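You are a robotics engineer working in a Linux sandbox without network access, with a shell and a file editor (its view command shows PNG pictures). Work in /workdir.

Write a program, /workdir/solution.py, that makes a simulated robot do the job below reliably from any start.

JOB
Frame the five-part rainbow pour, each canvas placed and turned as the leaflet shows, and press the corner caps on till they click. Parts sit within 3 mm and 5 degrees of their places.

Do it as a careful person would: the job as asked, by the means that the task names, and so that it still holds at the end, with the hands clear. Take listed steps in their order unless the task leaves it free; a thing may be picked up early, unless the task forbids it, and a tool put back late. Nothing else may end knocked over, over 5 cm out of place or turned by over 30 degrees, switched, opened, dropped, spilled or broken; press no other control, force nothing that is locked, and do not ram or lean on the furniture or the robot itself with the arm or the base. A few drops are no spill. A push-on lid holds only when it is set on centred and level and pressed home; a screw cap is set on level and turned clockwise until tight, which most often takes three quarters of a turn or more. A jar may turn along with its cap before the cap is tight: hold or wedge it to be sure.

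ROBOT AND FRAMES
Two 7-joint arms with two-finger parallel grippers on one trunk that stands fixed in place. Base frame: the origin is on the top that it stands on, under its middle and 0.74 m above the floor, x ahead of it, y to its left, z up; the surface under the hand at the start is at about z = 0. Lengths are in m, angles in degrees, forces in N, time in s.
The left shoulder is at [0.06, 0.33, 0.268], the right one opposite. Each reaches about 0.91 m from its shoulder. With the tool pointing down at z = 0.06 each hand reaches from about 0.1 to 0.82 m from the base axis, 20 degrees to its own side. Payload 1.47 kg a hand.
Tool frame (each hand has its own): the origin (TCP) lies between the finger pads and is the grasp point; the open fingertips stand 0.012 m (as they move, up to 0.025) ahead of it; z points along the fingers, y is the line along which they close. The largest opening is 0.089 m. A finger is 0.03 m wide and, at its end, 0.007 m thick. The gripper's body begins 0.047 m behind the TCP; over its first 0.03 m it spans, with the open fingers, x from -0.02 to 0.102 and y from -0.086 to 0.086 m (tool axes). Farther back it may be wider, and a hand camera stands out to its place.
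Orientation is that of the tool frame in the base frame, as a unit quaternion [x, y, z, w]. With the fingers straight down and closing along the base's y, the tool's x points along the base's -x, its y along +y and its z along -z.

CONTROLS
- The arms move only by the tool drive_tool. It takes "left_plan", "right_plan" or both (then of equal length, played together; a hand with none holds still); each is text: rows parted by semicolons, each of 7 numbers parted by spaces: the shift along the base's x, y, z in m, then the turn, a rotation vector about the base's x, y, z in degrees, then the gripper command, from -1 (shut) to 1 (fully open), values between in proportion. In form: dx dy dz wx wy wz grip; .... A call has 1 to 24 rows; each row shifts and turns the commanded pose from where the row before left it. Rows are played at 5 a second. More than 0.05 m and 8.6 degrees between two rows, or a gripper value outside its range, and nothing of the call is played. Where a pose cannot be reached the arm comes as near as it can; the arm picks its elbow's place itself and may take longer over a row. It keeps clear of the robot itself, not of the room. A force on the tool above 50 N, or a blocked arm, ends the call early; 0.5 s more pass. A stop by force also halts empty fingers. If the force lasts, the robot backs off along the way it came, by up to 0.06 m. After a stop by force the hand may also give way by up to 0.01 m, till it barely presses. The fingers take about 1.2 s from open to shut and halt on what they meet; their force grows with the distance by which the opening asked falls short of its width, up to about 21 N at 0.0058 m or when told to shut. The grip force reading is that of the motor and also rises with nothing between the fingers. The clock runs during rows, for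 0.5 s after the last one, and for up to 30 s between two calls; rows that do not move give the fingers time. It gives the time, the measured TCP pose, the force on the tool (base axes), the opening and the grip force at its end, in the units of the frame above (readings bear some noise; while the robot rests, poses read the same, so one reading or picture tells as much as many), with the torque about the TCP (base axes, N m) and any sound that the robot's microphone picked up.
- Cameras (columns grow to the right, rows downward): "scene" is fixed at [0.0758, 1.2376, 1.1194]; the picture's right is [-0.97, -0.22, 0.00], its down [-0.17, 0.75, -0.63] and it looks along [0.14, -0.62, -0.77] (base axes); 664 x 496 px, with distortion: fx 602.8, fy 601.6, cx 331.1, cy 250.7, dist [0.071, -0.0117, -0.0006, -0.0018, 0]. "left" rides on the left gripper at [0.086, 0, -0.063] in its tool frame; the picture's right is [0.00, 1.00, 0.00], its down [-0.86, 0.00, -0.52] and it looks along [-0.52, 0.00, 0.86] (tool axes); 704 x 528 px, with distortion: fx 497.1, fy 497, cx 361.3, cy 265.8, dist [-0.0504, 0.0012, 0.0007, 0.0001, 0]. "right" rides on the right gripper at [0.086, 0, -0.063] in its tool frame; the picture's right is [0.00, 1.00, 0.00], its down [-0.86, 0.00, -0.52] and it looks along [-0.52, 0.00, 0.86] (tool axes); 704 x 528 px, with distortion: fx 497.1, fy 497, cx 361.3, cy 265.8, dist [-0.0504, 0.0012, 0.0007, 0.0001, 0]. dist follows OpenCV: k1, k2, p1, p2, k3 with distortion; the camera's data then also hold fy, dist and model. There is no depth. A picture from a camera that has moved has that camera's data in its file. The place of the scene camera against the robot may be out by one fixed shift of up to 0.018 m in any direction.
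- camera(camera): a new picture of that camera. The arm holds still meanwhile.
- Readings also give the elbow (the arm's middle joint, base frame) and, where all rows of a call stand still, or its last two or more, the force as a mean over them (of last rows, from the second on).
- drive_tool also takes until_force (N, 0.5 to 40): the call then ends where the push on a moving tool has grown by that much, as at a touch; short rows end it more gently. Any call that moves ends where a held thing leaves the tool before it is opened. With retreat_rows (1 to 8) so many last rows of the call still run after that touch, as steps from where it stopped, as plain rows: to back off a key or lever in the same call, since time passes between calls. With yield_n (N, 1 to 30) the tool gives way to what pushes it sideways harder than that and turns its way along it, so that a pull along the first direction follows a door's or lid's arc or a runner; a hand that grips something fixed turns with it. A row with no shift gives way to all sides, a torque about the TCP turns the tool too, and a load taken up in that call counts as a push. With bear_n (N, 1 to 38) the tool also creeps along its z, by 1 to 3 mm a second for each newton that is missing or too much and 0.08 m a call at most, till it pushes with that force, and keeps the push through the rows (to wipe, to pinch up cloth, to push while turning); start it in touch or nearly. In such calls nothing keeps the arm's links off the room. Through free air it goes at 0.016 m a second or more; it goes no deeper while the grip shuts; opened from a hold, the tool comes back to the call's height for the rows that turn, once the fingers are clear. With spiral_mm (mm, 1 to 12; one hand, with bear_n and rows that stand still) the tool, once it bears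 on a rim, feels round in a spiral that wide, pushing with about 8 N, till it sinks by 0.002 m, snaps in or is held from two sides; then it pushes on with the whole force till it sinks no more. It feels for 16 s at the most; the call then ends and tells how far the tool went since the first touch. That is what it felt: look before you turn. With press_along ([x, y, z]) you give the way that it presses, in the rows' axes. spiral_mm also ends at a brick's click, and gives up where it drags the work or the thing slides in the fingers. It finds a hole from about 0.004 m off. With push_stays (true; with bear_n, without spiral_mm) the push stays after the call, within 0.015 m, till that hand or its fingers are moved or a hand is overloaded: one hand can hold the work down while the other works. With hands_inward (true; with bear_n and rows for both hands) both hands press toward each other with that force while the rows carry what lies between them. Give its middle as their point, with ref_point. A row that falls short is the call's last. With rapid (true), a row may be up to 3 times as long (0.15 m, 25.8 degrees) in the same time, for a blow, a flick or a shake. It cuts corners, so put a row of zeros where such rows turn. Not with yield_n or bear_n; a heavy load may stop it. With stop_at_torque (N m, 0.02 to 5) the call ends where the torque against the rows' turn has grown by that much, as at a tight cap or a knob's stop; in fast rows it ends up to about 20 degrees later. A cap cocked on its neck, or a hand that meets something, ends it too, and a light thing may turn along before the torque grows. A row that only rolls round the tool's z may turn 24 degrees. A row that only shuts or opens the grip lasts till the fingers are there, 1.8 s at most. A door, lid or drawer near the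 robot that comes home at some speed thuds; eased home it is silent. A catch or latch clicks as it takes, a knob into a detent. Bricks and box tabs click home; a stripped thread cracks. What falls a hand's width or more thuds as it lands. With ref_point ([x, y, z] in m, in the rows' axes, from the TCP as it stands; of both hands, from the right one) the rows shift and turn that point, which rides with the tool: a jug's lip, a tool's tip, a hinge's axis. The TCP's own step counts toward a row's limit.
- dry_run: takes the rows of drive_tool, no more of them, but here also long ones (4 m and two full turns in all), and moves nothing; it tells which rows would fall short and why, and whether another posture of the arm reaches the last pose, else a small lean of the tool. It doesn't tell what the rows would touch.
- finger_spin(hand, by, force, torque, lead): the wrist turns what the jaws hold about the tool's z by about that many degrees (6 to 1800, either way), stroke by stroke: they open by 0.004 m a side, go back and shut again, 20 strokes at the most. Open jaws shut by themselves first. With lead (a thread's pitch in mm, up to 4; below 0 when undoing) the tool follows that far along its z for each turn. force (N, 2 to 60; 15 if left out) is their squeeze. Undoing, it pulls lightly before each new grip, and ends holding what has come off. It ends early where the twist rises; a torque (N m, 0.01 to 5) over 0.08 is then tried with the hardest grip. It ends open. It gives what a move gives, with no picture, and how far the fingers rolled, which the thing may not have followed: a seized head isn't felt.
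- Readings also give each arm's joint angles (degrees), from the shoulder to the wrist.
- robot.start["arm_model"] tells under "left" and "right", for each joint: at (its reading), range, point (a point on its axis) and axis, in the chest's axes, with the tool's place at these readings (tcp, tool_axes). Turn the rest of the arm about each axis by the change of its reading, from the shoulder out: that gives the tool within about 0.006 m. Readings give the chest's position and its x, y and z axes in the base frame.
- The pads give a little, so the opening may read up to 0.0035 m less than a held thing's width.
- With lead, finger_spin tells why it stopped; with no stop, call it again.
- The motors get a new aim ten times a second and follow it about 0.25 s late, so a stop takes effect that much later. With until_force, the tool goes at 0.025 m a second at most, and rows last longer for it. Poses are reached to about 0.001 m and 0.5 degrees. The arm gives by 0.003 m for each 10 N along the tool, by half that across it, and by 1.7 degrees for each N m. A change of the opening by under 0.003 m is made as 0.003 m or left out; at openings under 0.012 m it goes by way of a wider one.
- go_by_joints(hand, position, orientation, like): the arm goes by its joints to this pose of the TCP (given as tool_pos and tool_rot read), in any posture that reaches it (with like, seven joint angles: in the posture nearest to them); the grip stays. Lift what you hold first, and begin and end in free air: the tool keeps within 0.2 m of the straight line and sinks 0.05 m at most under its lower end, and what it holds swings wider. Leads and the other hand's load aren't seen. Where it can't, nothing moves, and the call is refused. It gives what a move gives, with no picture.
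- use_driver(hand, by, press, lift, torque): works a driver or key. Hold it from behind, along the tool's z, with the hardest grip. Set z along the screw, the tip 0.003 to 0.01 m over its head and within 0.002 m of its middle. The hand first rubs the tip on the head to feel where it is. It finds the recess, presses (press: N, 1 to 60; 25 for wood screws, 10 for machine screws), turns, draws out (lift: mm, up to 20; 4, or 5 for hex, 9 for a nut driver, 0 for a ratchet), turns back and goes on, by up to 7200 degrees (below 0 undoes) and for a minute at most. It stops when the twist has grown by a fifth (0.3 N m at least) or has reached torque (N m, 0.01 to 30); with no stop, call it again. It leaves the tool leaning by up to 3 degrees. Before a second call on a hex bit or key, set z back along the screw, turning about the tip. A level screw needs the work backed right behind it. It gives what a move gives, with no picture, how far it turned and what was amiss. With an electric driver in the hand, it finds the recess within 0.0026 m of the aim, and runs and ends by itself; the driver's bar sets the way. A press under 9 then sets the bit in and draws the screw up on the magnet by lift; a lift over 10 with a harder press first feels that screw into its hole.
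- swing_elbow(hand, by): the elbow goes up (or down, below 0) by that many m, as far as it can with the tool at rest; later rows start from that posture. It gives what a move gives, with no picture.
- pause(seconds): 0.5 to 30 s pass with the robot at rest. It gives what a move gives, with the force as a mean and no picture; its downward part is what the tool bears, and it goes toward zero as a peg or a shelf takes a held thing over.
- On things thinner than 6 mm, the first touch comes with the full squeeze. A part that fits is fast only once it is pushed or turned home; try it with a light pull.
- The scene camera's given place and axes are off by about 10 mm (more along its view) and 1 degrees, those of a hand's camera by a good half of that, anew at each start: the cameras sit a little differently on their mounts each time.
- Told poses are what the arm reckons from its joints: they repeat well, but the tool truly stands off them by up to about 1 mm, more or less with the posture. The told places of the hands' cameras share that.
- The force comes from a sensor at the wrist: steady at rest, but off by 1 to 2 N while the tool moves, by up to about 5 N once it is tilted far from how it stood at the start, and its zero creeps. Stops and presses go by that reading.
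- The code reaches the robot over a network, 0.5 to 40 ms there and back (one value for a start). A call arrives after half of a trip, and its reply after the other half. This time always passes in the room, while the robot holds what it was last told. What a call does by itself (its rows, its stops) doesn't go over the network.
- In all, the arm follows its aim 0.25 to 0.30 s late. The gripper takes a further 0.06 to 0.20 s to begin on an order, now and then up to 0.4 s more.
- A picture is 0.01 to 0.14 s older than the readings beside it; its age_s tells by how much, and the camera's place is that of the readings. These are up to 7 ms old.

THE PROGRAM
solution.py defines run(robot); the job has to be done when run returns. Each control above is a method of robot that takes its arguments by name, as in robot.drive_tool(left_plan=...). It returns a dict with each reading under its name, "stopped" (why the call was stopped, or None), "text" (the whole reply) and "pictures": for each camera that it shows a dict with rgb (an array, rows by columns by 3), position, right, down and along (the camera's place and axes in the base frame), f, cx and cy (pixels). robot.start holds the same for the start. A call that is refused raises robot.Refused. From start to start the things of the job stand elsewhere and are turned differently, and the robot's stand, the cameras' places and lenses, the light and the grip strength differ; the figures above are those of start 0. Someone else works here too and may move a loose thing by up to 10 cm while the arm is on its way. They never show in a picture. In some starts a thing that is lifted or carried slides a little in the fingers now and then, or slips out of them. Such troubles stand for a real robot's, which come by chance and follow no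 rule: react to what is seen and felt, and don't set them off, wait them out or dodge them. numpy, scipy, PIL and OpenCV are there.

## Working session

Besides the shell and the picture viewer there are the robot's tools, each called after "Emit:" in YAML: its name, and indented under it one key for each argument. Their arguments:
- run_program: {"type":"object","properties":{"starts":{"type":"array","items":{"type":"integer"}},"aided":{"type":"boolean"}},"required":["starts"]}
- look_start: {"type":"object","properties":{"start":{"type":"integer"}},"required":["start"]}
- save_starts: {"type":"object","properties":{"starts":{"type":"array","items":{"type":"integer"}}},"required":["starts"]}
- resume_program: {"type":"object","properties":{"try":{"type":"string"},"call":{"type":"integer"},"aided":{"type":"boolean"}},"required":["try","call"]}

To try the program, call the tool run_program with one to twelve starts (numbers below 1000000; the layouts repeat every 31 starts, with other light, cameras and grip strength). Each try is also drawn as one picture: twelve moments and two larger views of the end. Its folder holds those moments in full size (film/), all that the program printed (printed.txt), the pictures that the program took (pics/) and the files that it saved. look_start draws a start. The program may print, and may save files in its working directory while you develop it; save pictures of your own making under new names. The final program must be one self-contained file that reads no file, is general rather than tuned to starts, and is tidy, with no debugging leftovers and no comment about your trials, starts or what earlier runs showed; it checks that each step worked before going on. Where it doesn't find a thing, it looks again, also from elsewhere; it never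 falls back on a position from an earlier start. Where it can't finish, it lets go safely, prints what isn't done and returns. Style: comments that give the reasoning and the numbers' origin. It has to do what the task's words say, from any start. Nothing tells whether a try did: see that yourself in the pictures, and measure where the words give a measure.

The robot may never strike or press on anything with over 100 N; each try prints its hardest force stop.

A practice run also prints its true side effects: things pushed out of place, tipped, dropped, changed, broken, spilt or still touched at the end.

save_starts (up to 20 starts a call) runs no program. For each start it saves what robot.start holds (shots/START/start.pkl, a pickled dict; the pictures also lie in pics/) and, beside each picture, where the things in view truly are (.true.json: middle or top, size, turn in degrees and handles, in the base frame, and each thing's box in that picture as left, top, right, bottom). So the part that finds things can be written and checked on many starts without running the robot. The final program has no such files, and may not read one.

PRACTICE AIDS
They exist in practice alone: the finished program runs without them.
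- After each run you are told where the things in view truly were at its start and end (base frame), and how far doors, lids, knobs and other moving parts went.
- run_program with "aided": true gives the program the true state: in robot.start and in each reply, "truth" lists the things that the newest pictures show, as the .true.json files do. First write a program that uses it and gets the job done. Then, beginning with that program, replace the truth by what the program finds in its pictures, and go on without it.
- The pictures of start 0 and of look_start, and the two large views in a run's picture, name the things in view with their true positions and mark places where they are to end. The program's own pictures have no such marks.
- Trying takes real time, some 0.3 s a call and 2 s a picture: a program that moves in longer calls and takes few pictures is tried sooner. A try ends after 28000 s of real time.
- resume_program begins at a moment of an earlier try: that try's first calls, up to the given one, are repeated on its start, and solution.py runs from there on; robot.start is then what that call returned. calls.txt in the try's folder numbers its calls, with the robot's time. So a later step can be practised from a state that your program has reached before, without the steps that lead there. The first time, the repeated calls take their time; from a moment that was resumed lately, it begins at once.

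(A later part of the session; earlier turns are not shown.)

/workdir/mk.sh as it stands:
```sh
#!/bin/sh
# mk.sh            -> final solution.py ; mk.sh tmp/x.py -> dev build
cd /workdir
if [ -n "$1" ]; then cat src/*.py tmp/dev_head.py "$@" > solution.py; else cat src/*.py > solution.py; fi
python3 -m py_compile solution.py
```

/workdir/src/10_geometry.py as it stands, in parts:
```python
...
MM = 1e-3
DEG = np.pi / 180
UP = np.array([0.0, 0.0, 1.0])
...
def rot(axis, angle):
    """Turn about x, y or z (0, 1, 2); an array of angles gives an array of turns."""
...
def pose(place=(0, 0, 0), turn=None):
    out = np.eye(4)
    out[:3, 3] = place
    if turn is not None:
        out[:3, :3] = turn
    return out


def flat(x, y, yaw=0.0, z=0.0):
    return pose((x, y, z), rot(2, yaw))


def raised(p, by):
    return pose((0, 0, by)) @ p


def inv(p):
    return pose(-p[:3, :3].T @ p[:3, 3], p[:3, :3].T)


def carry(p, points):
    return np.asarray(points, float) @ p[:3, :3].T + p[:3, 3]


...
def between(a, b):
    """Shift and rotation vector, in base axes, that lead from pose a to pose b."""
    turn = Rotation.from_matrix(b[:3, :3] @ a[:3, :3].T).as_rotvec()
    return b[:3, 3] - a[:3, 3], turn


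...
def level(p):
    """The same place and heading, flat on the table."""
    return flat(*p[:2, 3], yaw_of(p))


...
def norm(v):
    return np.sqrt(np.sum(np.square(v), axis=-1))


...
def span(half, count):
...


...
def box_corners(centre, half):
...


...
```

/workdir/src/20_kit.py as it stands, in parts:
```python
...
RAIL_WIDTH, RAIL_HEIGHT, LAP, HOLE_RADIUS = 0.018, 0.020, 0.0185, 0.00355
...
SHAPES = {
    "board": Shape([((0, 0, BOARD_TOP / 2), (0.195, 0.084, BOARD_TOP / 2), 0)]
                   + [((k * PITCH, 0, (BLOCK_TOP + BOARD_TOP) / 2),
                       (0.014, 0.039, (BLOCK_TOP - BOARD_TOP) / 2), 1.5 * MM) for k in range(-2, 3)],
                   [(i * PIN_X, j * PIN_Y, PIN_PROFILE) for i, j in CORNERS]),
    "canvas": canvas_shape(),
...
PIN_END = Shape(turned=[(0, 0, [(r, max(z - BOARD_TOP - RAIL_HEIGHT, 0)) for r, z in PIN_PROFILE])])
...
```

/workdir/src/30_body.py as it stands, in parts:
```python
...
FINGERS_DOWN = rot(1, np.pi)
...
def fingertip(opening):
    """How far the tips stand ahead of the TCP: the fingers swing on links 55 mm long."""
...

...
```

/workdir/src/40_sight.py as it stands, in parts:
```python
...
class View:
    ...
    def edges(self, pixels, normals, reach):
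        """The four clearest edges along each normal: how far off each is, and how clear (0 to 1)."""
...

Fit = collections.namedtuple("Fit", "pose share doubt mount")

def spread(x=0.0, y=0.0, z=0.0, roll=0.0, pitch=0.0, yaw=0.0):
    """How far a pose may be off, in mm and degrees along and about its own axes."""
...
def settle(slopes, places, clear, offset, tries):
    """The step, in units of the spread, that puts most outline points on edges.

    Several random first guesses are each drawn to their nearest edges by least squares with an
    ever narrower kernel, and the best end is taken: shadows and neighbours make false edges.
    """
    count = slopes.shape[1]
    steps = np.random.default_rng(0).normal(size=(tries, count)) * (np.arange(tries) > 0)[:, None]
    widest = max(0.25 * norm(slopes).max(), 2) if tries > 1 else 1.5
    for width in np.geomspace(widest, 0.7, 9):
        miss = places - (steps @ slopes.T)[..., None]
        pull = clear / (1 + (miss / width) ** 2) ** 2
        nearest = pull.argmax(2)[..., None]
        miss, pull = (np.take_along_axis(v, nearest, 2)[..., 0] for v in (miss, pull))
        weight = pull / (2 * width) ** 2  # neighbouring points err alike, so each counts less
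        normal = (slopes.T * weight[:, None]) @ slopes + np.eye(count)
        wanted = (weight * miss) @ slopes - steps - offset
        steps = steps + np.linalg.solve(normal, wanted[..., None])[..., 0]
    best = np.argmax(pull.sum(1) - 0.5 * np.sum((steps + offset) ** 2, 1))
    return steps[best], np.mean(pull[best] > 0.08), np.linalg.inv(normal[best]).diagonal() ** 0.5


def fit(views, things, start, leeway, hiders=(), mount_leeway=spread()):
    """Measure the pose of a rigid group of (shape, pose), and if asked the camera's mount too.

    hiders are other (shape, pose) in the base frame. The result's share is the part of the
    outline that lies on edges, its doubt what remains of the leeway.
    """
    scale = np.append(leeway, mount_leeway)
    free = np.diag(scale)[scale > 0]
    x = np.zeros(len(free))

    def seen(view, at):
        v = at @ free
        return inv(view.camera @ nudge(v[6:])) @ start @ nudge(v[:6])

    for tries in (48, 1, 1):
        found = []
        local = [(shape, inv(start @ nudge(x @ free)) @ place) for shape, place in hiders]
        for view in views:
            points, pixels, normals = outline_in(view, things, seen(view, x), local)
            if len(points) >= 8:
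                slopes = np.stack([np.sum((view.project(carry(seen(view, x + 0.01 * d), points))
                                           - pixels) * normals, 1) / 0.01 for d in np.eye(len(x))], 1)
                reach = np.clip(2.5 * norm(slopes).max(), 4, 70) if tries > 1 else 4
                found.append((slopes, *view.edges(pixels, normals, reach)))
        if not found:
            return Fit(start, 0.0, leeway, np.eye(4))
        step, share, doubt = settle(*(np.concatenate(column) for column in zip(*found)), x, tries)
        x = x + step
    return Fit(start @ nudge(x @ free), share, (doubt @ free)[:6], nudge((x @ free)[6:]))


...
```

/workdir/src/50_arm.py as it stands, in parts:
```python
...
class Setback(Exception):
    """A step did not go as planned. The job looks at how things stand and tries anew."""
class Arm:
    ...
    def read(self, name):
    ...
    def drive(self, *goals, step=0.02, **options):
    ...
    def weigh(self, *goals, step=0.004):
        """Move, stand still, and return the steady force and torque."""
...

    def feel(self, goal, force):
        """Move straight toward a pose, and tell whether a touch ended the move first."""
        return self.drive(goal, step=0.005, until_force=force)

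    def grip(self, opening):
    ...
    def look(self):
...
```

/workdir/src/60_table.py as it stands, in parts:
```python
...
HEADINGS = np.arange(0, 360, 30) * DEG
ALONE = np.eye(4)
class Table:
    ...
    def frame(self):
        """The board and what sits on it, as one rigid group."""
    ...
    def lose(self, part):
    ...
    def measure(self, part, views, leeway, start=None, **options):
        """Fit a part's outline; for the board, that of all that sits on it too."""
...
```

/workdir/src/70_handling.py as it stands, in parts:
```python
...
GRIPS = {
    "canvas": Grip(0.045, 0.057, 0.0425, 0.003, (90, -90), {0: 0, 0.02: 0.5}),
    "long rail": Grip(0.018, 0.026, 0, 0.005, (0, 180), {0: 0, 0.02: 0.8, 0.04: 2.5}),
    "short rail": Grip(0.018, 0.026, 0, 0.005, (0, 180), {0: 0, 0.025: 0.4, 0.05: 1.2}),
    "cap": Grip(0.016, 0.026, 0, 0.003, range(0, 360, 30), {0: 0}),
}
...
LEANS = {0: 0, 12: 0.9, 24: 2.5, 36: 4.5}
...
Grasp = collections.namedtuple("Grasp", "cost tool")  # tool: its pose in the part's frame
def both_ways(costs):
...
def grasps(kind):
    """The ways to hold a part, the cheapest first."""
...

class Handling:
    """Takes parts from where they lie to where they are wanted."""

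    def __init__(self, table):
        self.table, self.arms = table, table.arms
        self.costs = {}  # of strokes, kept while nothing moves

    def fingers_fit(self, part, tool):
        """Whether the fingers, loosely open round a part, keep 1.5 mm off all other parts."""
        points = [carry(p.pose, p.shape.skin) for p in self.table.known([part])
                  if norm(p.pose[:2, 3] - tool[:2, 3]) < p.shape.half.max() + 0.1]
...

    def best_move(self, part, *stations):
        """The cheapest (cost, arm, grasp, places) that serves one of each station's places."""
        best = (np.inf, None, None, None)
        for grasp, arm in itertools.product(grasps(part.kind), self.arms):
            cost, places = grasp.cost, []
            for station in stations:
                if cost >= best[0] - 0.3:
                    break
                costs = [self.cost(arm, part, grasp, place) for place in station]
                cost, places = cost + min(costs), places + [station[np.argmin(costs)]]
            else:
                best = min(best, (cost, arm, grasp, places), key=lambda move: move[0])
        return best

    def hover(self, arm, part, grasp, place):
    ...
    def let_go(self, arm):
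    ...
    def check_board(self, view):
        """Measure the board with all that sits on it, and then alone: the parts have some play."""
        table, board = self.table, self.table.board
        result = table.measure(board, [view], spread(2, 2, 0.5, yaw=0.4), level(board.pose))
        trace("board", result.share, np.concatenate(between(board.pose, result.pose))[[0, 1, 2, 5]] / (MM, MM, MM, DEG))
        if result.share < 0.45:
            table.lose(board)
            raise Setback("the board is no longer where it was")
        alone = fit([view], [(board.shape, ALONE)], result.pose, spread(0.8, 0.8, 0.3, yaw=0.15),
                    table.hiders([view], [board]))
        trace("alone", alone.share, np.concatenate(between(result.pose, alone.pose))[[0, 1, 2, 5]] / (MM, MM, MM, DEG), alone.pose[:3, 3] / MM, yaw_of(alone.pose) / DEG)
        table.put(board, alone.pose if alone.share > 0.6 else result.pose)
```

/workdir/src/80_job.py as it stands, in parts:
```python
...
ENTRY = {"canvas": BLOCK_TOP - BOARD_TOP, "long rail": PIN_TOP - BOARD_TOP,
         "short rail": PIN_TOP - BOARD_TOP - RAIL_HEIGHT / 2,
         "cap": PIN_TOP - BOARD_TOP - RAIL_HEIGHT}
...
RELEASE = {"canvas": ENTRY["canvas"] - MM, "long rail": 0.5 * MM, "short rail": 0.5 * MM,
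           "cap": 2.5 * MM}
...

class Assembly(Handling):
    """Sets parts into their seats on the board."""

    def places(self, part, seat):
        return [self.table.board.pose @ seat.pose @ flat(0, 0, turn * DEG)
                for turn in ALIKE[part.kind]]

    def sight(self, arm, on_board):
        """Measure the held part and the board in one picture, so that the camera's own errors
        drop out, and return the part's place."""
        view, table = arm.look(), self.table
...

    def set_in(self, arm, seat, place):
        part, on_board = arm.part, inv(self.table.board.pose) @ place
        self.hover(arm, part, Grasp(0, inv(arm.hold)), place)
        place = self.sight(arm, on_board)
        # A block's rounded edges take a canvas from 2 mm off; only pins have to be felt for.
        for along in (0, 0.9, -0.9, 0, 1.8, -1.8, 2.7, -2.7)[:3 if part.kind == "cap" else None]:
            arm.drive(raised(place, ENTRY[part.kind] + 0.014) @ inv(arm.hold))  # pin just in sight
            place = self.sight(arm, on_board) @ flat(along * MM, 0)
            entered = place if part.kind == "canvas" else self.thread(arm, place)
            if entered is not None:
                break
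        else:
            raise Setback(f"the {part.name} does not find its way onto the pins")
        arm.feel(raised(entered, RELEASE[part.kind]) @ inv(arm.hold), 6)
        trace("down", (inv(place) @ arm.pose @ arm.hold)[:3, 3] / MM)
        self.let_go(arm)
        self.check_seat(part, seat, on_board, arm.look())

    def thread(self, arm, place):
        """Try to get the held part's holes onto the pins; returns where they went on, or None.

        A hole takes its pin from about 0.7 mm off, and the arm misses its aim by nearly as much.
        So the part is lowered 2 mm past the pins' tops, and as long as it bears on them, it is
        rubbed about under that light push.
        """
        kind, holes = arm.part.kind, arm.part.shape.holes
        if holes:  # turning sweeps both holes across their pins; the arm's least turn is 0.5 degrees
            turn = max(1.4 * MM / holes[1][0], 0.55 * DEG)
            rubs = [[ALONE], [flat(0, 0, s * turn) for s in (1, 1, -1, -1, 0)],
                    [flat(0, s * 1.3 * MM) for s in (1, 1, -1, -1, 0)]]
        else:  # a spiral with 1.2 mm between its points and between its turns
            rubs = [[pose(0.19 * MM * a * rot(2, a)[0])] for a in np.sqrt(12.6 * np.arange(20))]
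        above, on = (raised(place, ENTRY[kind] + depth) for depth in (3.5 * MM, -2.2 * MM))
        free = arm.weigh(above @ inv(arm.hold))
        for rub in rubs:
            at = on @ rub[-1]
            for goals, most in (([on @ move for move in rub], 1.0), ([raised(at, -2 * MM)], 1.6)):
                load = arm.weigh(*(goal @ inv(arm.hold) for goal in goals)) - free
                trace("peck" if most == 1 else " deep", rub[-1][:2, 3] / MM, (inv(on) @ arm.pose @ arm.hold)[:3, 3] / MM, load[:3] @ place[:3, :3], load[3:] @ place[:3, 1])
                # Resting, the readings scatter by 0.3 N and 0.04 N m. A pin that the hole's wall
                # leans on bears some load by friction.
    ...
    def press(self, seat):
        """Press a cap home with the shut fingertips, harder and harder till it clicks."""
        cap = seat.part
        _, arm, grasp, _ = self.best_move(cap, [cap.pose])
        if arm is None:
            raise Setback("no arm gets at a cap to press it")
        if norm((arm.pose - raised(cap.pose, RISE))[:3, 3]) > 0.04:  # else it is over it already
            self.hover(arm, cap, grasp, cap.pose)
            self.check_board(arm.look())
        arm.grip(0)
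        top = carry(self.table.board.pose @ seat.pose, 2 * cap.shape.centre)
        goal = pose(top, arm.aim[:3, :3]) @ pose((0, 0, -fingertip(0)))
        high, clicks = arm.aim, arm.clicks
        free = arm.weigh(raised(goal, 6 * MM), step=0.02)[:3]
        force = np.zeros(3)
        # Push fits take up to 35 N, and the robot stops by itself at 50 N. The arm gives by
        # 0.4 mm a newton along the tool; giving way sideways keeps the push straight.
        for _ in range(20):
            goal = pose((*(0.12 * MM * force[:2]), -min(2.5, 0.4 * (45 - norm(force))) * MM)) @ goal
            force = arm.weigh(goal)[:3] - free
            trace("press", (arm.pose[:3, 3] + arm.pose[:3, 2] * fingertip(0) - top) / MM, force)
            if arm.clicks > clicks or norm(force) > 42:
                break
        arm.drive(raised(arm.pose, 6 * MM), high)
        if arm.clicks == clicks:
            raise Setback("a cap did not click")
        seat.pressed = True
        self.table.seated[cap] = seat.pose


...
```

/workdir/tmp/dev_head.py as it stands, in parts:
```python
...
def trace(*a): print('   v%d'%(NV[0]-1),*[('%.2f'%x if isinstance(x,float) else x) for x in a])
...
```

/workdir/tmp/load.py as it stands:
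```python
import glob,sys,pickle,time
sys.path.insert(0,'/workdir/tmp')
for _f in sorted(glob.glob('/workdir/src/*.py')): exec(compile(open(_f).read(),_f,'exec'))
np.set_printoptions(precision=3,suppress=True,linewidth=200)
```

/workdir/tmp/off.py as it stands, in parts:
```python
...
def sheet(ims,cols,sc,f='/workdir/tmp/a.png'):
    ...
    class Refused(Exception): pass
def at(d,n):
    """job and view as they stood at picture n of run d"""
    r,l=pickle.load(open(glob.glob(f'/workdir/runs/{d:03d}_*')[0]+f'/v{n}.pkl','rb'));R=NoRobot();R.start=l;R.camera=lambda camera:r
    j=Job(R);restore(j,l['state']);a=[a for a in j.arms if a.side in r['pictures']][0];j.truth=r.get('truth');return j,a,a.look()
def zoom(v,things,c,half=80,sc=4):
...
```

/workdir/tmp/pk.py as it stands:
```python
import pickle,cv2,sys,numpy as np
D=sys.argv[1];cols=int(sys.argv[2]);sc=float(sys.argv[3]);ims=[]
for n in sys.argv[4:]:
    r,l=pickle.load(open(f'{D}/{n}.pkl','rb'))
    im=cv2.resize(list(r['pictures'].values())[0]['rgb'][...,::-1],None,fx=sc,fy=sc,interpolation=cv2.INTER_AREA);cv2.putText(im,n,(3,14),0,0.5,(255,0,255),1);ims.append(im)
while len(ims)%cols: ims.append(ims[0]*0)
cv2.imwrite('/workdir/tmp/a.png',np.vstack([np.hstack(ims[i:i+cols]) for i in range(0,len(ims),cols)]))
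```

```bash
cd /workdir && cat > tmp/lg.sh <<'E'
#!/bin/sh
# lg.sh RUN START [regex] [width]
cat /workdir/runs/$(printf %03d $1)_start$2/log.txt | sed 's/  */ /g;s/\[ /[/g;s/ \]/]/g' | grep -E "${3:-.}" | cut -c1-${4:-150}
E
sed -i "s/def at(d,n):/def at(d,s,n):/;s#glob.glob(f'/workdir/runs/{d:03d}_\*')\[0\]+f'/v{n}.pkl'#f'/workdir/runs/{d:03d}_start{s}/v{n}.pkl'#" tmp/off.py
tmp/lg.sh 23 2 | grep -B12 -m1 Setback; echo; tmp/lg.sh 23 3 "==|Setb|REF|seat|peck|deep|pin|advance" | grep -v "advance" | head -60; tmp/lg.sh 23 3 "press|Setb" | head -42
```

```text
 v22 hold 0.93 [0.08 0.02 -0.12 0. 0.05 0.02]
 v22 board 0.64 [0.14 -0.26 -0.13 0.21]
 v22 alone 0.87 [-0.22 -0.08 0.12 -0.12] [315.28 87.94 0.13] -92.72
 v22 down [0.07 -0.24 8.16]
 v23 board 0.85 [1.14 -0.5 -0.72 -0.07]
 v23 alone 0.94 [-0.43 0.77 0.49 -0.08] [315.98 88.2 -0.11] -92.87
 v23 seat 0.93 [0.04 -0.47 0.18] 0.30
 v23 advance call 68 t 86.20
 v23 == yellow canvas left 1.19 0
 v25 hold 0.99 [0.12 -0.3 0.68 -0. 0.15 0.05]
 v25 board 0.89 [-1.36 -0.41 0.13 0.14]
 v25 alone 0.91 [-0.06 0.03 -0.06 -0.01] [314.56 87.83 -0.04] -92.74
Setback: left arm: stopped in row 3 (left hand): the held thing left the tool; the commanded pose is now the measured one

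 v16 == blue canvas left 1.28 0
 v20 seat 0.86 [0.15 0.18 -0.31] 0.01
 v20 == purple canvas left 1.29 0
Setback: left arm: stopped (left hand): the held thing left the tool; the commanded pose is now the measured one
 v22 == green canvas right 1.34 0
Setback: the green canvas is no longer where it was
 v24 == green canvas right 1.34 0
 v28 seat 0.93 [1.21 0.22 -0.4] -0.25
 v28 == purple canvas left 1.39 0
 v32 seat 0.77 [-0.7 0.27 0.05] 0.02
 v32 == yellow canvas left 1.44 0
 v36 seat 0.88 [-0.02 0.43 -0.13] 0.04
 v36 == red canvas left 2.10 0.50
 v40 seat 0.93 [0.36 -0.1 0.32] 0.03
 v40 == long rail left 1.16 0
 v44 peck [0. 0.] [0.09 0.18 0.29] [-0.08 0.29 -0.2] -0.01
 v44 deep [0. 0.] [0.16 0.3 -2.11] [-0.07 -0.12 -0.1] -0.02
 v45 seat 1.00 [1.15 -0.33 -0.35] 0.43
 v45 == long rail right 2.82 0.90
 v49 peck [0. 0.] [-0.29 -0.09 2.24] [-1.9 0.07 4.3] 0.17
 v49 peck [0. 0.] [0.03 -0.08 2.15] [-2.29 -0.35 3.9] -0.12
 v49 peck [0. 0.] [0.94 -0.34 2.15] [-0.54 0.05 3.2] -0.15
 v50 peck [0. 0.] [0.5 0.01 2.02] [0.38 0.11 3.2] -0.00
 v50 peck [0. 0.] [0.6 0.04 2.02] [-1.39 0.12 5.1] 0.07
 v50 peck [0. 0.] [0.67 -0.01 2.02] [0.3 1.13 4.4] 0.11
 v51 peck [0. 0.] [1.28 -0.03 1.71] [-1.28 -0.27 4.1] 0.06
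 v51 peck [0. 0.] [1.57 -0.12 1.71] [0.15 -0.89 4.7] 0.10
 v51 peck [0. 0.] [1.57 -0.12 1.71] [0.1 -0.7 4.7] 0.10
 v52 peck [0. 0.] [1.42 -0.12 1.08] [0.14 0.25 4.1] 0.36
 v52 peck [0. 0.] [0.55 0.52 0.79] [1.3 0.9 3.6] 0.04
 v52 peck [0. 0.] [0.57 0.11 0.79] [0.4 0.43 4.] 0.04
 v53 peck [0. 0.] [1.17 -0.18 1.33] [0.56 -0.15 2.1] -0.43
 v53 peck [0. 0.] [1.05 -0.11 1.33] [-0.44 -0.65 3.9] 0.01
 v53 peck [0. 0.] [0.96 -0.15 1.24] [-0.12 0.07 3.7] -0.00
 v54 peck [0. 0.] [0.8 -0.09 0.42] [-1.55 -0.03 3.2] -0.03
 v54 peck [0. 0.] [0.49 0.08 0.12] [-2.65 0.9 2.2] 0.02
 v54 deep [0. 0.] [0.55 0.05 0.12] [-2.61 0.39 4.9] 0.03
 v54 peck [0. 0.] [0.52 -0.02 0.12] [-2.46 1.68 2.] -0.07
 v54 deep [0. 0.] [0.49 0.08 0.12] [-2.68 0.99 4.8] 0.01
 v55 peck [0. 0.] [1.39 -0.29 0.84] [0. 0. 2.1] -0.02
 v55 peck [0. 0.] [1.48 -0.26 0.84] [-0.66 0.12 3.5] -0.06
 v55 peck [0. 0.] [1.19 -0.2 0.84] [-0.07 -0.12 3.8] 0.01
 v56 peck [0. 0.] [1.15 -0.06 -0.82] [0.01 0.32 0.] 0.01
 v56 deep [0. 0.] [1.18 -0.15 -2.92] [0.12 -0.07 0.4] 0.05
 v57 seat 0.99 [-0.52 0.15 -0.05] -0.09
 v57 == short rail left 1.28 0
 v60 peck [0. 0.] [-0.27 -0.46 0.15] [1.28 0.59 0.9] 0.01
 v60 deep [0. 0.] [-0.26 -0.15 -1.95] [1.7 0.61 0.1] -0.00
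 v61 seat 0.65 [-0.74 -0.13 0.43] -0.18
 v61 == short rail left 1.51 0
 v64 peck [0. 0.] [0.41 0.41 -0.32] [0.1 0.03 0.4] 0.01
 v64 deep [0. 0.] [0.1 0.22 -2.22] [0.06 -0.19 0.3] 0.01
 v65 seat 0.95 [0.32 -0. 0.57] 0.07
 v65 == cap left 1.17 0
 v67 pin 0.83 [0.13 -0.04 0.] [395.74 337.18 29.66]
 v68 pin 0.97 [0.13 -0.05 0.] [395.66 337.34 30.08]
 v68 peck [0. -0.] [0.14 0.19 1.12] [0.03 -0.1 0.4] 0.00
 v68 deep [0. -0.] [-0.07 0.22 -1.88] [-0.16 -0.15 0.2] -0.03
 v69 seat 0.96 [-0.12 0.35 1.66] 0.00
 v69 == cap right 1.18 0
Setback: left arm: stopped (left hand): the held thing left the tool; the commanded pose is now the measured one
Setback: the green canvas is no longer where it was
 v69 press [0.24 -0.04 2.63] [-5.8 0.1 12.5]
 v69 press [0.28 -0.11 2.63] [-6.8 1. 17.]
 v69 press [1.21 -0.15 2.23] [-7.6 -1. 22.8]
 v69 press [0.82 -0.23 1.53] [-6.5 -0.4 25.1]
 v73 press [0.8 0.36 2.28] [-1.6 -3.3 11.1]
 v73 press [0.9 0.46 2.18] [-2.9 -5. 15.7]
 v73 press [1.05 0.3 2.18] [-3.8 -4.3 19.3]
 v73 press [0.9 0.06 1.28] [-5.5 -6.1 24.8]
 v77 press [0. -1.06 2.32] [-0.4 4.1 12.3]
 v77 press [0.03 -0.55 1.42] [-3.3 5.4 17.8]
 v81 press [1.67 0.66 2.6] [-3.7 -0.8 13.4]
 v81 press [1.57 0.66 2.3] [-4.3 -2. 18.7]
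 v81 press [1.37 0.66 2.] [-7. -2.4 25.5]
 v81 press [1.27 0.56 1.7] [-9.3 -1.8 33.4]
 v81 press [1.32 0.51 1.59] [-10.3 -0.6 39.]
 v81 press [1.36 0.61 1.58] [-9.8 -2.3 43.8]
Setback: a cap did not click
 v81 press [1.52 1.06 1.59] [-2.1 0.5 10.1]
 v81 press [1.63 1.11 1.49] [-3.1 -1.1 16.]
 v81 press [2.13 1.11 1.49] [-6.2 -2.3 25.2]
 v81 press [2.43 1.08 1.48] [-5.2 -2.7 28.9]
 v81 press [2.43 1.16 1.4] [-8.8 -3.6 38.]
 v81 press [2.48 1.07 1.39] [-9.8 -2.5 43.3]
Setback: a cap did not click
 v81 press [2.58 1.51 2.29] [-1.6 0.2 11.5]
 v81 press [2.58 1.41 2.09] [-2.7 -0.3 17.6]
 v81 press [2.18 1.41 1.79] [-5.4 -0.4 23.7]
 v81 press [2.13 1.41 1.59] [-8.2 -1.1 30.3]
 v81 press [1.99 1.52 1.39] [-7.8 -3.2 35.5]
 v81 press [2.03 1.58 1.28] [-10. -2.8 44.1]
Setback: a cap did not click
 v81 press [1.03 1.11 1.61] [-0.7 -2. 8.4]
 v81 press [1.43 1.3 1.72] [-3.5 -3. 17.]
 v81 press [1.63 1.2 1.72] [-5. -2.4 22.6]
 v81 press [2.27 1.15 1.9] [-7.3 -1.1 30.8]
 v81 press [2.62 1.26 1.89] [-6.8 -2.9 35.4]
 v81 press [2.58 1.1 1.81] [-9.3 -2.2 43.7]
Setback: a cap did not click
```

```bash
cd /workdir && tmp/lg.sh 23 3 "v(7[0-9]|8[01]) " | grep -v "press\|alone\|slid"; python3 tmp/pk.py runs/023_start3 3 0.7 v77 v80 v81
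```

```text
 v71 hold 1.00 [-0.23 0.33 0.2 -0. 0.01 0.]
 v71 board 0.60 [-1.77 -0.23 -0.19 -0.08]
 v71 pin 0.29 [0.22 0.2 0.] [289.56 -19.5 29.61]
 v72 hold 1.00 [-0.02 0.07 0.09 -0. -0. 0.]
 v72 board 0.55 [-0.12 0.14 -0.42 0.15]
 v72 pin 0.12 [0.42 -0.08 0.] [289.92 -19.64 29.2]
 v72 peck [0. -0.] [0.01 -0.19 -0.29] [0.14 0.14 -0.2] 0.04
 v72 deep [0. -0.] [0.08 -0.4 -2.29] [0.21 -0.07 0.] 0.06
 v72 down [0.08 -0.26 3.21]
 v73 board 0.57 [0.24 -0.33 0.86 -0.21]
 v73 seat 0.92 [1.61 0. 1.74] 0.00
 v73 advance call 321 t 422.30
 v73 advance call 328 t 431.70
 v73 == cap left 1.23 0
 v75 hold 1.00 [-0.01 -0.12 0.14 0. 0.01 0.]
 v75 board 0.78 [1.96 -1.43 0.02 0.23]
 v75 pin 0.57 [-0.28 -0.1 0.] [148.26 21.43 30.09]
 v76 hold 1.00 [-0.11 -0.02 0.14 0. 0.01 -0.]
 v76 board 0.84 [-0.86 -0.79 0.59 0.05]
 v76 pin 0.67 [0. -0.71 0.] [146.9 20.79 30.68]
 v76 peck [0. -0.] [0.25 -0.16 -0.65] [-0. 0.14 0.1] 0.01
 v76 deep [0. -0.] [0.32 -0.09 -2.35] [-0.08 0.21 0.3] -0.00
 v76 down [0.25 -0.16 1.85]
 v77 board 0.63 [0.57 1.12 -0.66 -0.1]
 v77 seat 0.93 [-0.95 -0.41 1.55] 0.00
 v77 advance call 349 t 463.00
 v77 advance call 354 t 470.10
 v77 == cap left 2.38 0.90
 v79 hold 1.00 [-0.31 -0.07 -0.13 0. -0. -0.]
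 v79 board 0.60 [-1.1 -0.1 0.38 0.11]
 v79 pin 0.84 [-0.76 -0.38 0.] [251.25 378.59 30.43]
 v80 hold 0.82 [-0.01 -0.02 -0.02 -0. -0. 0.]
 v80 board 0.54 [-0.28 0.75 0. -0.07]
 v80 pin 0.88 [-0.9 -0.47 0.] [250.62 378.92 30.5]
 v80 peck [0. -0.] [-0.25 -0.43 0.49] [0.14 0.14 0.2] 0.01
 v80 deep [0. -0.] [-0.47 -0.22 -2.41] [0.42 0.29 0.2] 0.07
 v80 down [-0.53 -0.21 2.3]
 v81 board 0.60 [0.72 -0.21 -0.17 -0.02]
 v81 seat 0.97 [-0.49 1.16 1.49] 0.00
 v81 advance call 373 t 494.10
 v81 advance call 382 t 506.20
 v81 advance call 390 t 516.90
 v81 advance call 398 t 527.50
```

View /workdir/tmp/a.png

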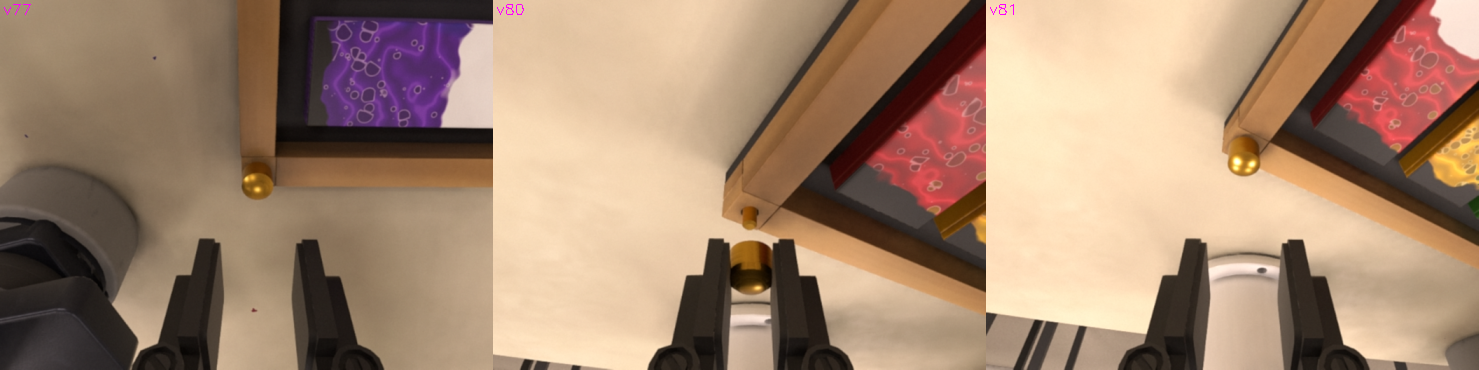

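```bash
cd /workdir
python3 - <<'E'
p='src/80_job.py';s=open(p).read()
s=s.replace('''        goal = pose(top, arm.aim[:3, :3]) @ pose((0, 0, -fingertip(0)))
''','''        # Pushed on its rim, a cap cocks and jams. So leaning tips bear on it with their low edge.
        edge = -0.014 * np.sign(arm.aim[2, 0]) * (abs(arm.aim[2, 0]) > 3 * DEG)
        goal = pose(top, arm.aim[:3, :3]) @ pose((-edge, 0, -fingertip(0)))
''')
open(p,'w').write(s)
E
./mk.sh tmp/e_job.py
cat > tmp/h2.py <<'E'
exec(open('/workdir/tmp/off.py').read())
ims=[]
for n in (67,68,71,72,75,76,79,80):
    j,a,v=at(23,3,n);s=min(j.steps[3],key=lambda s:norm((j.table.board.pose@s.pose-a.pose)[:2,3]))
    p=j.hands.sight(a,s.pose);ims.append(zoom(v,[(PIN_END,p)]+[(q.shape,q.pose) for q in j.table.seated],p[:3,3],48,4))
sheet(ims,4,1)
E
python3 tmp/h2.py >/dev/null
```

```text
(no output)
```

View /workdir/tmp/a.png

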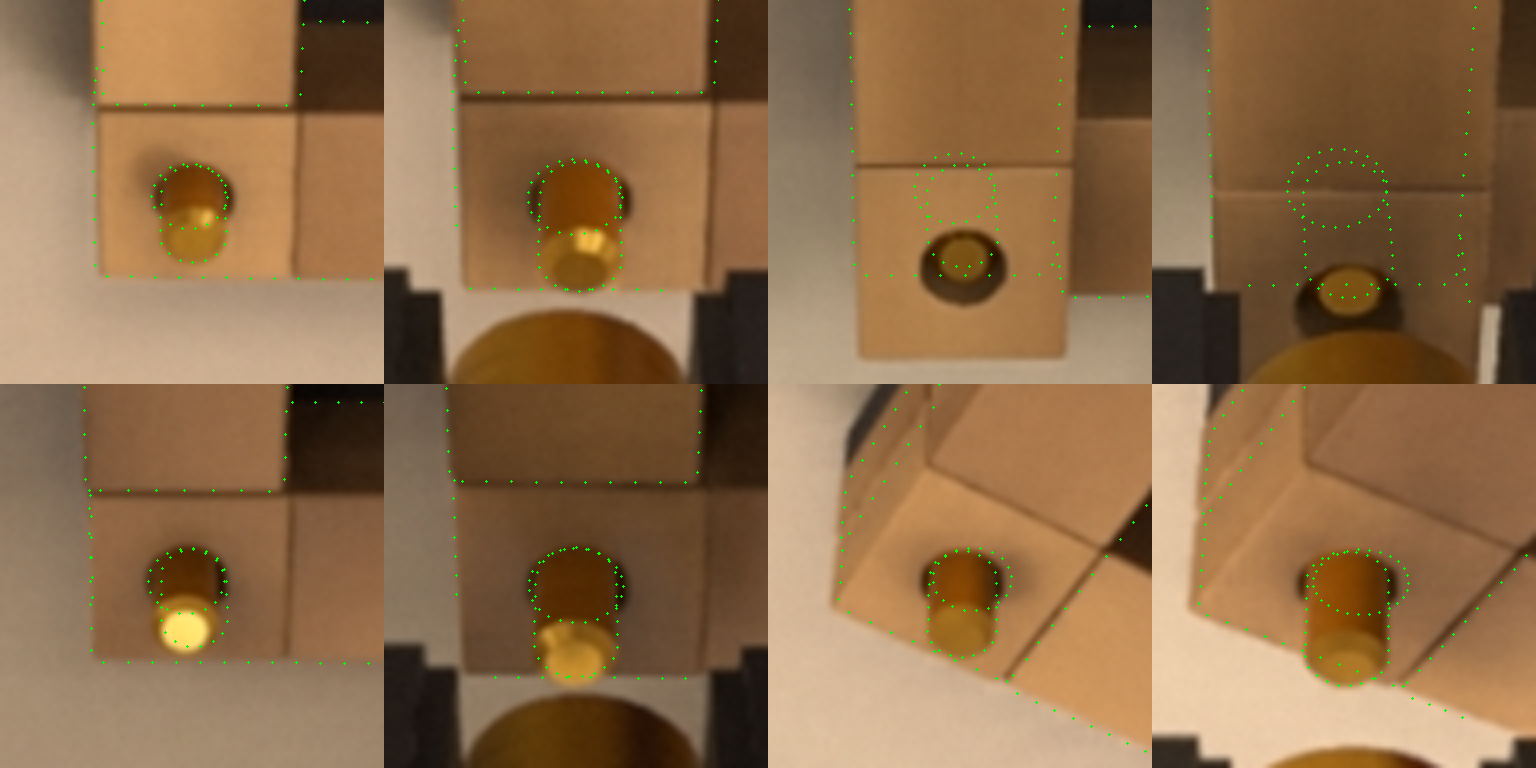

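Emit:
resume_program:
  try: "023_start3"
  call: 373
  aided: true

```text
start 3: the program ran to its end; ended at 508 s after 11 calls; force stops 0; side effects: none; picture: runs/024_start3/film.png
truly, at the start (base frame, m): frame backboard middle [0.271, 0.179, 0.02], turned -106.0 degrees; red mini canvas middle [0.261, -0.228, 0.008], turned -107.0 degrees; yellow mini canvas middle [0.292, 0.555, 0.008], turned 107.0 degrees; green mini canvas middle [0.432, -0.215, 0.008], turned -101.0 degrees; blue mini canvas middle [0.441, 0.674, 0.008], turned 82.0 degrees; purple mini canvas middle [0.578, 0.472, 0.008], turned 52.0 degrees; long frame rail middle [0.443, 0.242, 0.01], turned -87.0 degrees; short frame rail middle [0.317, 0.441, 0.01], turned -6.0 degrees; long frame rail middle [0.487, 0.2, 0.01], turned -90.0 degrees; short frame rail middle [0.531, 0.017, 0.01], turned 88.0 degrees; corner cap middle [0.399, -0.097, 0.008], turned -67.0 degrees; corner cap middle [0.28, -0.097, 0.008], turned -174.0 degrees; corner cap middle [0.34, -0.065, 0.008], turned 155.0 degrees; corner cap middle [0.463, -0.151, 0.008], turned 128.0 degrees; frame leaflet middle [0.697, 0.091, 0.133], turned -90.0 degrees
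truly, at the end (base frame, m): frame backboard middle [0.271, 0.179, 0.02], turned -106.0 degrees; red mini canvas middle [0.309, 0.309, 0.019], turned -106.0 degrees; yellow mini canvas middle [0.291, 0.245, 0.019], turned -106.0 degrees; green mini canvas middle [0.271, 0.18, 0.019], turned -106.0 degrees; blue mini canvas middle [0.253, 0.114, 0.019], turned -106.0 degrees; purple mini canvas middle [0.233, 0.049, 0.019], turned -106.0 degrees; long frame rail middle [0.343, 0.159, 0.021], turned 74.0 degrees; long frame rail middle [0.199, 0.201, 0.021], turned -106.0 degrees; short frame rail middle [0.324, 0.358, 0.021], turned 164.0 degrees; corner cap middle [0.251, 0.379, 0.039], turned -5.0 degrees; corner cap middle [0.147, 0.022, 0.039], turned 16.0 degrees; corner cap middle [0.395, 0.337, 0.039], turned 105.0 degrees
resumed from /workdir/runs/023_start3/states.pkl
The frame is finished. cpu 0
```

```bash
cd /workdir && tmp/lg.sh 24 3 press; python3 -c "
import pickle
for n in list(range(58,78)):
    r,l=pickle.load(open(f'runs/023_start3/v{n}.pkl','rb'));h=list(r['pictures'])[0];print(n,h,l[h+'_tool_pos'],[(t['centre']) for t in r['truth'] if 'short' in t['name']])
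print(r['truth'][7])
"; python3 tmp/pk.py runs/023_start3 4 0.55 v60 v61 v71 v73
```

```text
 v-1 press [-10.94 -2.79 4.68] [-3.4 -1. 12.4]
 v-1 press [-10.54 -2.72 4.27] [-4.6 -1.8 18.]
 v-1 press [-10.49 -2.56 4.36] [-5.7 -3.6 23.8]
 v-1 press [-10.46 -2.72 4.04] [-7.9 -0.9 29.1]
 v-1 press [-10.86 -2.85 3.43] [-9.3 -2.7 37.3]
58 left [0.3183, 0.4407, 0.0954] [[0.317, 0.441, 0.01], [0.531, 0.017, 0.01]]
59 left [0.22, 0.0005, 0.105] [[0.221, 0.001, 0.084], [0.531, 0.017, 0.01]]
60 left [0.2194, 0.0009, 0.0731] [[0.22, 0.001, 0.052], [0.531, 0.017, 0.01]]
61 left [0.2187, 0.0011, 0.1134] [[0.22, 0.001, 0.027], [0.531, 0.017, 0.01]]
62 left [0.5312, 0.0162, 0.0948] [[0.22, 0.001, 0.027], [0.531, 0.017, 0.01]]
63 left [0.3236, 0.3582, 0.1048] [[0.22, 0.001, 0.027], [0.324, 0.358, 0.085]]
64 left [0.3229, 0.359, 0.073] [[0.22, 0.001, 0.027], [0.323, 0.359, 0.053]]
65 left [0.3226, 0.3581, 0.1057] [[0.22, 0.001, 0.027], [0.323, 0.358, 0.021]]
66 left [0.3384, -0.0656, 0.093] [[0.22, 0.001, 0.027], [0.323, 0.358, 0.021]]
67 left [0.3952, 0.3364, 0.1242] [[0.22, 0.001, 0.027], [0.323, 0.358, 0.021]]
68 left [0.3962, 0.3366, 0.0803] [[0.22, 0.001, 0.027], [0.323, 0.358, 0.021]]
69 left [0.3958, 0.3367, 0.1259] [[0.22, 0.001, 0.027], [0.323, 0.358, 0.021]]
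70 right [0.4634, -0.1497, 0.0929] [[0.22, 0.001, 0.027], [0.323, 0.358, 0.021]]
71 right [0.292, -0.0192, 0.1232] [[0.22, 0.001, 0.027], [0.323, 0.358, 0.021]]
72 right [0.2894, -0.0196, 0.0802] [[0.22, 0.001, 0.027], [0.323, 0.358, 0.021]]
73 right [0.2893, -0.0202, 0.1251] [[0.22, 0.001, 0.021], [0.323, 0.358, 0.021]]
74 left [0.2787, -0.0967, 0.0931] [[0.22, 0.001, 0.021], [0.323, 0.358, 0.021]]
75 left [0.146, 0.0241, 0.1227] [[0.22, 0.001, 0.021], [0.323, 0.358, 0.021]]
76 left [0.1477, 0.0219, 0.0805] [[0.22, 0.001, 0.021], [0.323, 0.358, 0.021]]
77 left [0.1471, 0.0216, 0.1256] [[0.22, 0.001, 0.021], [0.323, 0.358, 0.021]]
{'name': 'short frame rail', 'centre': [0.22, 0.001, 0.021], 'size': [0.168, 0.018, 0.02], 'yaw': 164.0, 'tilt': 0, 'foot_top_z': [0.011, 0.031]}
```

View /workdir/tmp/a.png

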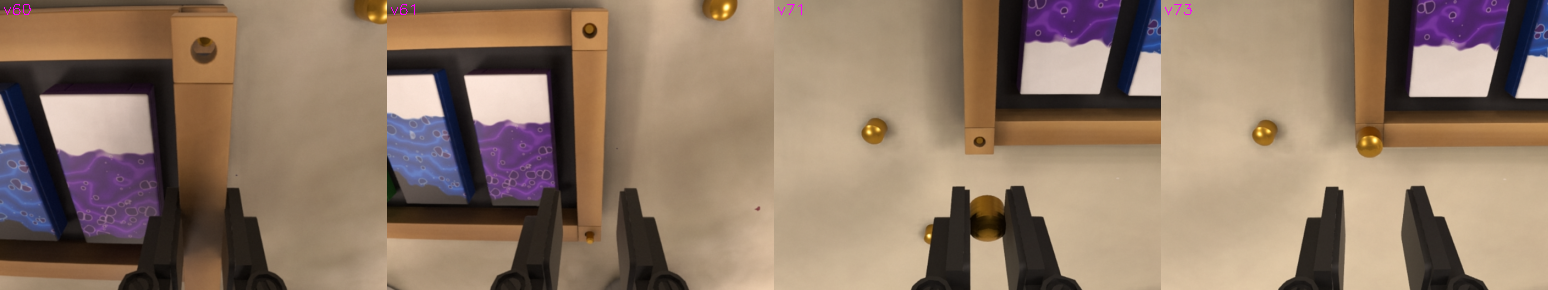

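```bash
cd /workdir
python3 - <<'E'
p='src/50_arm.py';s=open(p).read()
s=s.replace('''    def feel(self''','''    def line_up(self, goal):
        """Weigh at a pose that is met as closely as the arm can: its aim goes in steps of 1 mm."""
        for _ in range(3):
            load = self.weigh(goal)
            miss = self.pose[:3, 3] - goal[:3, 3]
            if np.abs(miss).max() < 0.6 * MM:
                break
            self.aim = pose(miss - np.clip(miss, -0.3 * MM, 0.3 * MM)) @ goal
        return load

    def feel(self''')
open(p,'w').write(s)

p='src/40_sight.py';s=open(p).read()
s=s.replace("def fit(views, things, start, leeway, hiders=(), mount_leeway=spread()):","def fit(views, things, start, leeway, hiders=(), mount_leeway=spread(), blur=0.0):")
s=s.replace('''    hiders are other (shape, pose) in the base frame. The result's share is the part of the
    outline that lies on edges, its doubt what remains of the leeway.
''','''    hiders are other (shape, pose) in the base frame; blur is by how much the group's pieces or the
    views may disagree. The result's share is the part of the outline that lies on edges.
''')
s=s.replace('''                reach = np.clip(2.5 * norm(slopes).max(), 4, 70) if tries > 1 else 4
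                found.append((slopes, *view.edges(pixels, normals, reach)))
''','''                depth = np.median(carry(seen(view, x), points)[:, 2])
                coarse = max(1, blur * view.lens[0, 0] / depth / SHARP)
                reach = max(4 * coarse, min(2.5 * norm(slopes).max(), 70) * (tries > 1))
                places, clear = view.edges(pixels, normals, reach)
                found.append((slopes / coarse, places / coarse, clear))
''')
s=s.replace("np.geomspace(widest, 0.7, 9)","np.geomspace(widest, SHARP, 9)")
s=s.replace('''Fit = collections.namedtuple("Fit", "pose share doubt mount")''','''Fit = collections.namedtuple("Fit", "pose share mount")
SHARP = 0.7  # pixels by which a found edge may miss the true one''')
s=s.replace("return steps[best], np.mean(pull[best] > 0.08), np.linalg.inv(normal[best]).diagonal() ** 0.5","return steps[best], np.mean(pull[best] > 0.08)")
s=s.replace("Fit(start, 0.0, leeway, np.eye(4))","Fit(start, 0.0, np.eye(4))").replace("step, share, doubt = settle","step, share = settle").replace("share, (doubt @ free)[:6], nudge","share, nudge")
open(p,'w').write(s)

p='src/70_handling.py';s=open(p).read()
s=s.replace("spread(2, 2, 0.5, yaw=0.4), level(board.pose))","spread(2, 2, 0.5, yaw=0.4), level(board.pose),\n                               blur=0.35 * MM)")
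s=s.replace('''

class Handling:''','''

def presses():
    """The ways to set the shut tips on a cap. Pushed on its rim, it cocks and jams; so flat tips
    cover its whole top, and leaning ones bear on its middle with their low edge."""
    ways = [(0.3 * abs(shift) / 0.005, 0, shift) for shift in span(0.005, 3)]
    ways += [(3 + cost, lean, 0.015 * np.sign(lean)) for lean, cost in both_ways(LEANS) if lean]
    return sorted((Grasp(cost, flat(0, 0, heading, 2 * SHAPES["cap"].half[2])
                         @ pose(turn=rot(1, lean * DEG) @ FINGERS_DOWN) @ pose((shift, 0, -fingertip(0))))
                   for cost, lean, shift in ways for heading in HEADINGS), key=lambda way: way.cost)


class Handling:''',1)
s=s.replace("def best_move(self, part, *stations):","def best_move(self, part, *stations, ways=None):")
s=s.replace("itertools.product(grasps(part.kind), self.arms)","itertools.product(ways or grasps(part.kind), self.arms)")
open(p,'w').write(s)

p='src/80_job.py';s=open(p).read()
a=s.index("    def set_in(");b=s.index("        high, clicks = ")
s=s[:a]+'''    def set_in(self, arm, seat, place):
        part, on_board = arm.part, inv(self.table.board.pose) @ place
        self.hover(arm, part, Grasp(0, inv(arm.hold)), place)
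        place = self.sight(arm, on_board)
        for along in (0, 1, -1, 2, -2, 0, 3, -3)[:3 if part.kind == "cap" else None]:
            arm.drive(raised(place, ENTRY[part.kind] + 0.014) @ inv(arm.hold))  # pin just in sight
            place = entered = self.sight(arm, on_board) @ flat(along * MM, 0)
            if part.kind != "canvas":  # a block's rounded edges take a canvas from 2 mm off
                entered = self.ease(arm, place, ENTRY[part.kind], rubs_on_pins(part.shape))
            if entered is not None:
                break
        else:
            raise Setback(f"the {part.name} does not find its way onto the pins")
        if part.kind == "short rail":  # its shoulders can catch on the long rails' laps
            entered = self.ease(arm, entered, RAIL_HEIGHT / 2,
                                [[flat(along * MM, 0)] for along in (0, 1, -1, 2, -2, 3, -3)])
            if entered is None:
                raise Setback("the short rail does not go between the long ones")
        arm.feel(raised(entered, RELEASE[part.kind]) @ inv(arm.hold), 6)
        height = (inv(place) @ arm.pose @ arm.hold)[2, 3]
        trace("down", (inv(place) @ arm.pose @ arm.hold)[:3, 3] / MM)
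        if height > RELEASE[part.kind] + 3.5 * MM:
            raise Setback(f"the {part.name} does not go down into its place")
        if part.kind == "long rail":  # set outward against its pins, it leaves the short rails room
            outward = self.table.board.pose[:3, 1] * np.sign(seat.pose[1, 3])
            arm.drive(pose(0.9 * MM * outward) @ arm.aim)
        self.let_go(arm)
        self.check_seat(part, seat, on_board, arm.look())

    def ease(self, arm, place, height, rubs):
        """Ease the held part past what it meets at a height; returns where it got by, or None.

        A hole takes its pin from about 0.7 mm off, and the arm misses its aim by nearly as much.
        So the part is lowered by 2 mm more, and as long as it bears on something, it is rubbed
        about under that light push. Once it hangs free, 2 mm more have to be free as well.
        """
        above, on = raised(place, height + 3.5 * MM), raised(place, height - 2.2 * MM)
        free = arm.line_up(above @ inv(arm.hold))
        trace("above", (inv(above) @ arm.pose @ arm.hold)[:3, 3] / MM)
        for rub in rubs:
            for goals, most in (([on @ move for move in rub], 1.0),
                                ([raised(on @ rub[-1], -2 * MM)], 1.6)):
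                load = arm.weigh(*(goal @ inv(arm.hold) for goal in goals)) - free
                trace("peck" if most == 1 else " deep", rub[-1][:2, 3] / MM, (inv(on) @ arm.pose @ arm.hold)[:3, 3] / MM, load[:3] @ place[:3, :3], load[3:] @ place[:3, 1])
                # Resting, the readings scatter by 0.3 N and 0.04 N m. A pin that the hole's wall
                # leans on bears some load by friction; one end of a rail shows best by its torque.
                most += 0.5 * norm(load[:2])
                tipping = abs(load[3:] @ place[:3, 1]) * (arm.part.kind != "cap")
                if load[2] > most or tipping > 0.11 * most:
                    break
            else:
                return pose(0.4 * MM * load[:3] * (1, 1, 0)) @ place @ rub[-1]  # eased off the wall
        arm.drive(above @ rub[-1] @ inv(arm.hold))
        return None

    def check_seat(self, part, seat, on_board, view):
        """See whether the part's outline lies in its seat; if not, it has to be looked for."""
        self.check_board(view)
        place = raised(self.table.board.pose @ on_board, PROUD * (part.kind == "cap"))
        turn = 0 if part.kind == "cap" else 0.07 / part.shape.half.max()
        result = self.table.measure(part, [view], spread(1.2, 1.2, 0.6, yaw=turn), place)
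        trace("seat", result.share, between(place, result.pose)[0] / MM)
        part.pose = result.pose
        if result.share < 0.7 or not self.count_in(part, seat):
            self.table.lose(part)
            raise Setback(f"the {part.name} is not seen to sit in its place")

    def count_in(self, part, seat):
        """Take a part as seated if no corner of it is more than the task's 3 mm off."""
        table, proud = self.table, PROUD * (part.kind == "cap" and not seat.pressed)
        corners = box_corners(part.shape.centre, part.shape.half * (UP if part.kind == "cap" else 1))
        for place in self.places(part, seat):
            play = inv(raised(place, proud)) @ part.pose
            if norm(carry(play, corners) - corners).max() < 3 * MM:
                x, y = np.clip(play[:2, 3], -0.6 * MM, 0.6 * MM)  # all that blocks and pins allow
                seat.part, part.pose = part, place @ flat(x, y, z=proud)
                table.seated[part] = inv(table.board.pose) @ part.pose
                return True
        return False

    def press(self, seat):
        """Press a cap home with the shut fingertips, harder and harder till it clicks."""
        cap = seat.part
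        _, arm, way, _ = self.best_move(cap, [cap.pose], ways=presses())
        if arm is None:
            raise Setback("no arm gets at a cap to press it")
        arm.grip(GRIPS["cap"].loose)
        self.hover(arm, cap, way, cap.pose)
        view = arm.look()
        self.check_board(view)
        seen = self.table.measure(cap, [view], spread(1, 1, 0.5))
        goal = (seen.pose if seen.share > 0.6 else cap.pose) @ way.tool
        arm.grip(0)
'''+s[b:]
s=s.replace('''        free = arm.weigh(raised(goal, 6 * MM), step=0.02)[:3]
        force = np.zeros(3)
''','''        arm.drive(raised(goal, 0.01))
        free, force, top = arm.line_up(raised(goal, 4 * MM))[:3], np.zeros(3), goal
''')
s=s.replace('''trace("press", (arm.pose[:3, 3] + arm.pose[:3, 2] * fingertip(0) - top) / MM, force)''','''trace("press", way.cost, (arm.pose - top)[:3, 3] / MM, force)''')
s=s.replace('''

class Assembly(Handling):''','''PROUD = 1.5 * MM  # a cap stands this high till it is pressed


def rubs_on_pins(shape):
    """Small moves that bring a part's holes over their pins, in groups with a check after each."""
    if not shape.holes:  # a cap: a spiral with 1.2 mm between its points and between its turns
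        return [[pose(0.19 * MM * a * rot(2, a)[0])] for a in np.sqrt(12.6 * np.arange(20))]
    turn = max(1.4 * MM / shape.holes[1][0], 0.55 * DEG)  # the arm's least turn is 0.5 degrees
    return [[ALONE], [flat(0, 0, s * turn) for s in (1, 1, -1, -1, 0)],
            [flat(0, s * 1.3 * MM) for s in (1, 1, -1, -1, 0)]]


class Assembly(Handling):''',1)
open(p,'w').write(s)
E
python3 - <<'E'
exec(open('/workdir/tmp/load.py').read())
for w in presses()[::12]:
    print(w.cost, carry(w.tool,[(-.015,0,fingertip(0)),(.015,0,fingertip(0))]).round(4).tolist())
E
./mk.sh tmp/e_job.py
```

```text
0.0 [[0.015, 0.0, 0.0151], [-0.015, 0.0, 0.0151]]
0.3 [[0.02, 0.0, 0.0151], [-0.01, 0.0, 0.0151]]
0.3 [[0.01, 0.0, 0.0151], [-0.02, 0.0, 0.0151]]
3.9 [[0.0, 0.0, 0.0151], [-0.0293, 0.0, 0.0213]]
3.9 [[0.0293, 0.0, 0.0213], [0.0, 0.0, 0.0151]]
5.5 [[0.0, 0.0, 0.0151], [-0.0274, 0.0, 0.0273]]
5.5 [[0.0274, 0.0, 0.0273], [0.0, 0.0, 0.0151]]
7.5 [[0.0, 0.0, 0.0151], [-0.0243, 0.0, 0.0327]]
7.5 [[0.0243, 0.0, 0.0327], [0.0, 0.0, 0.0151]]
```

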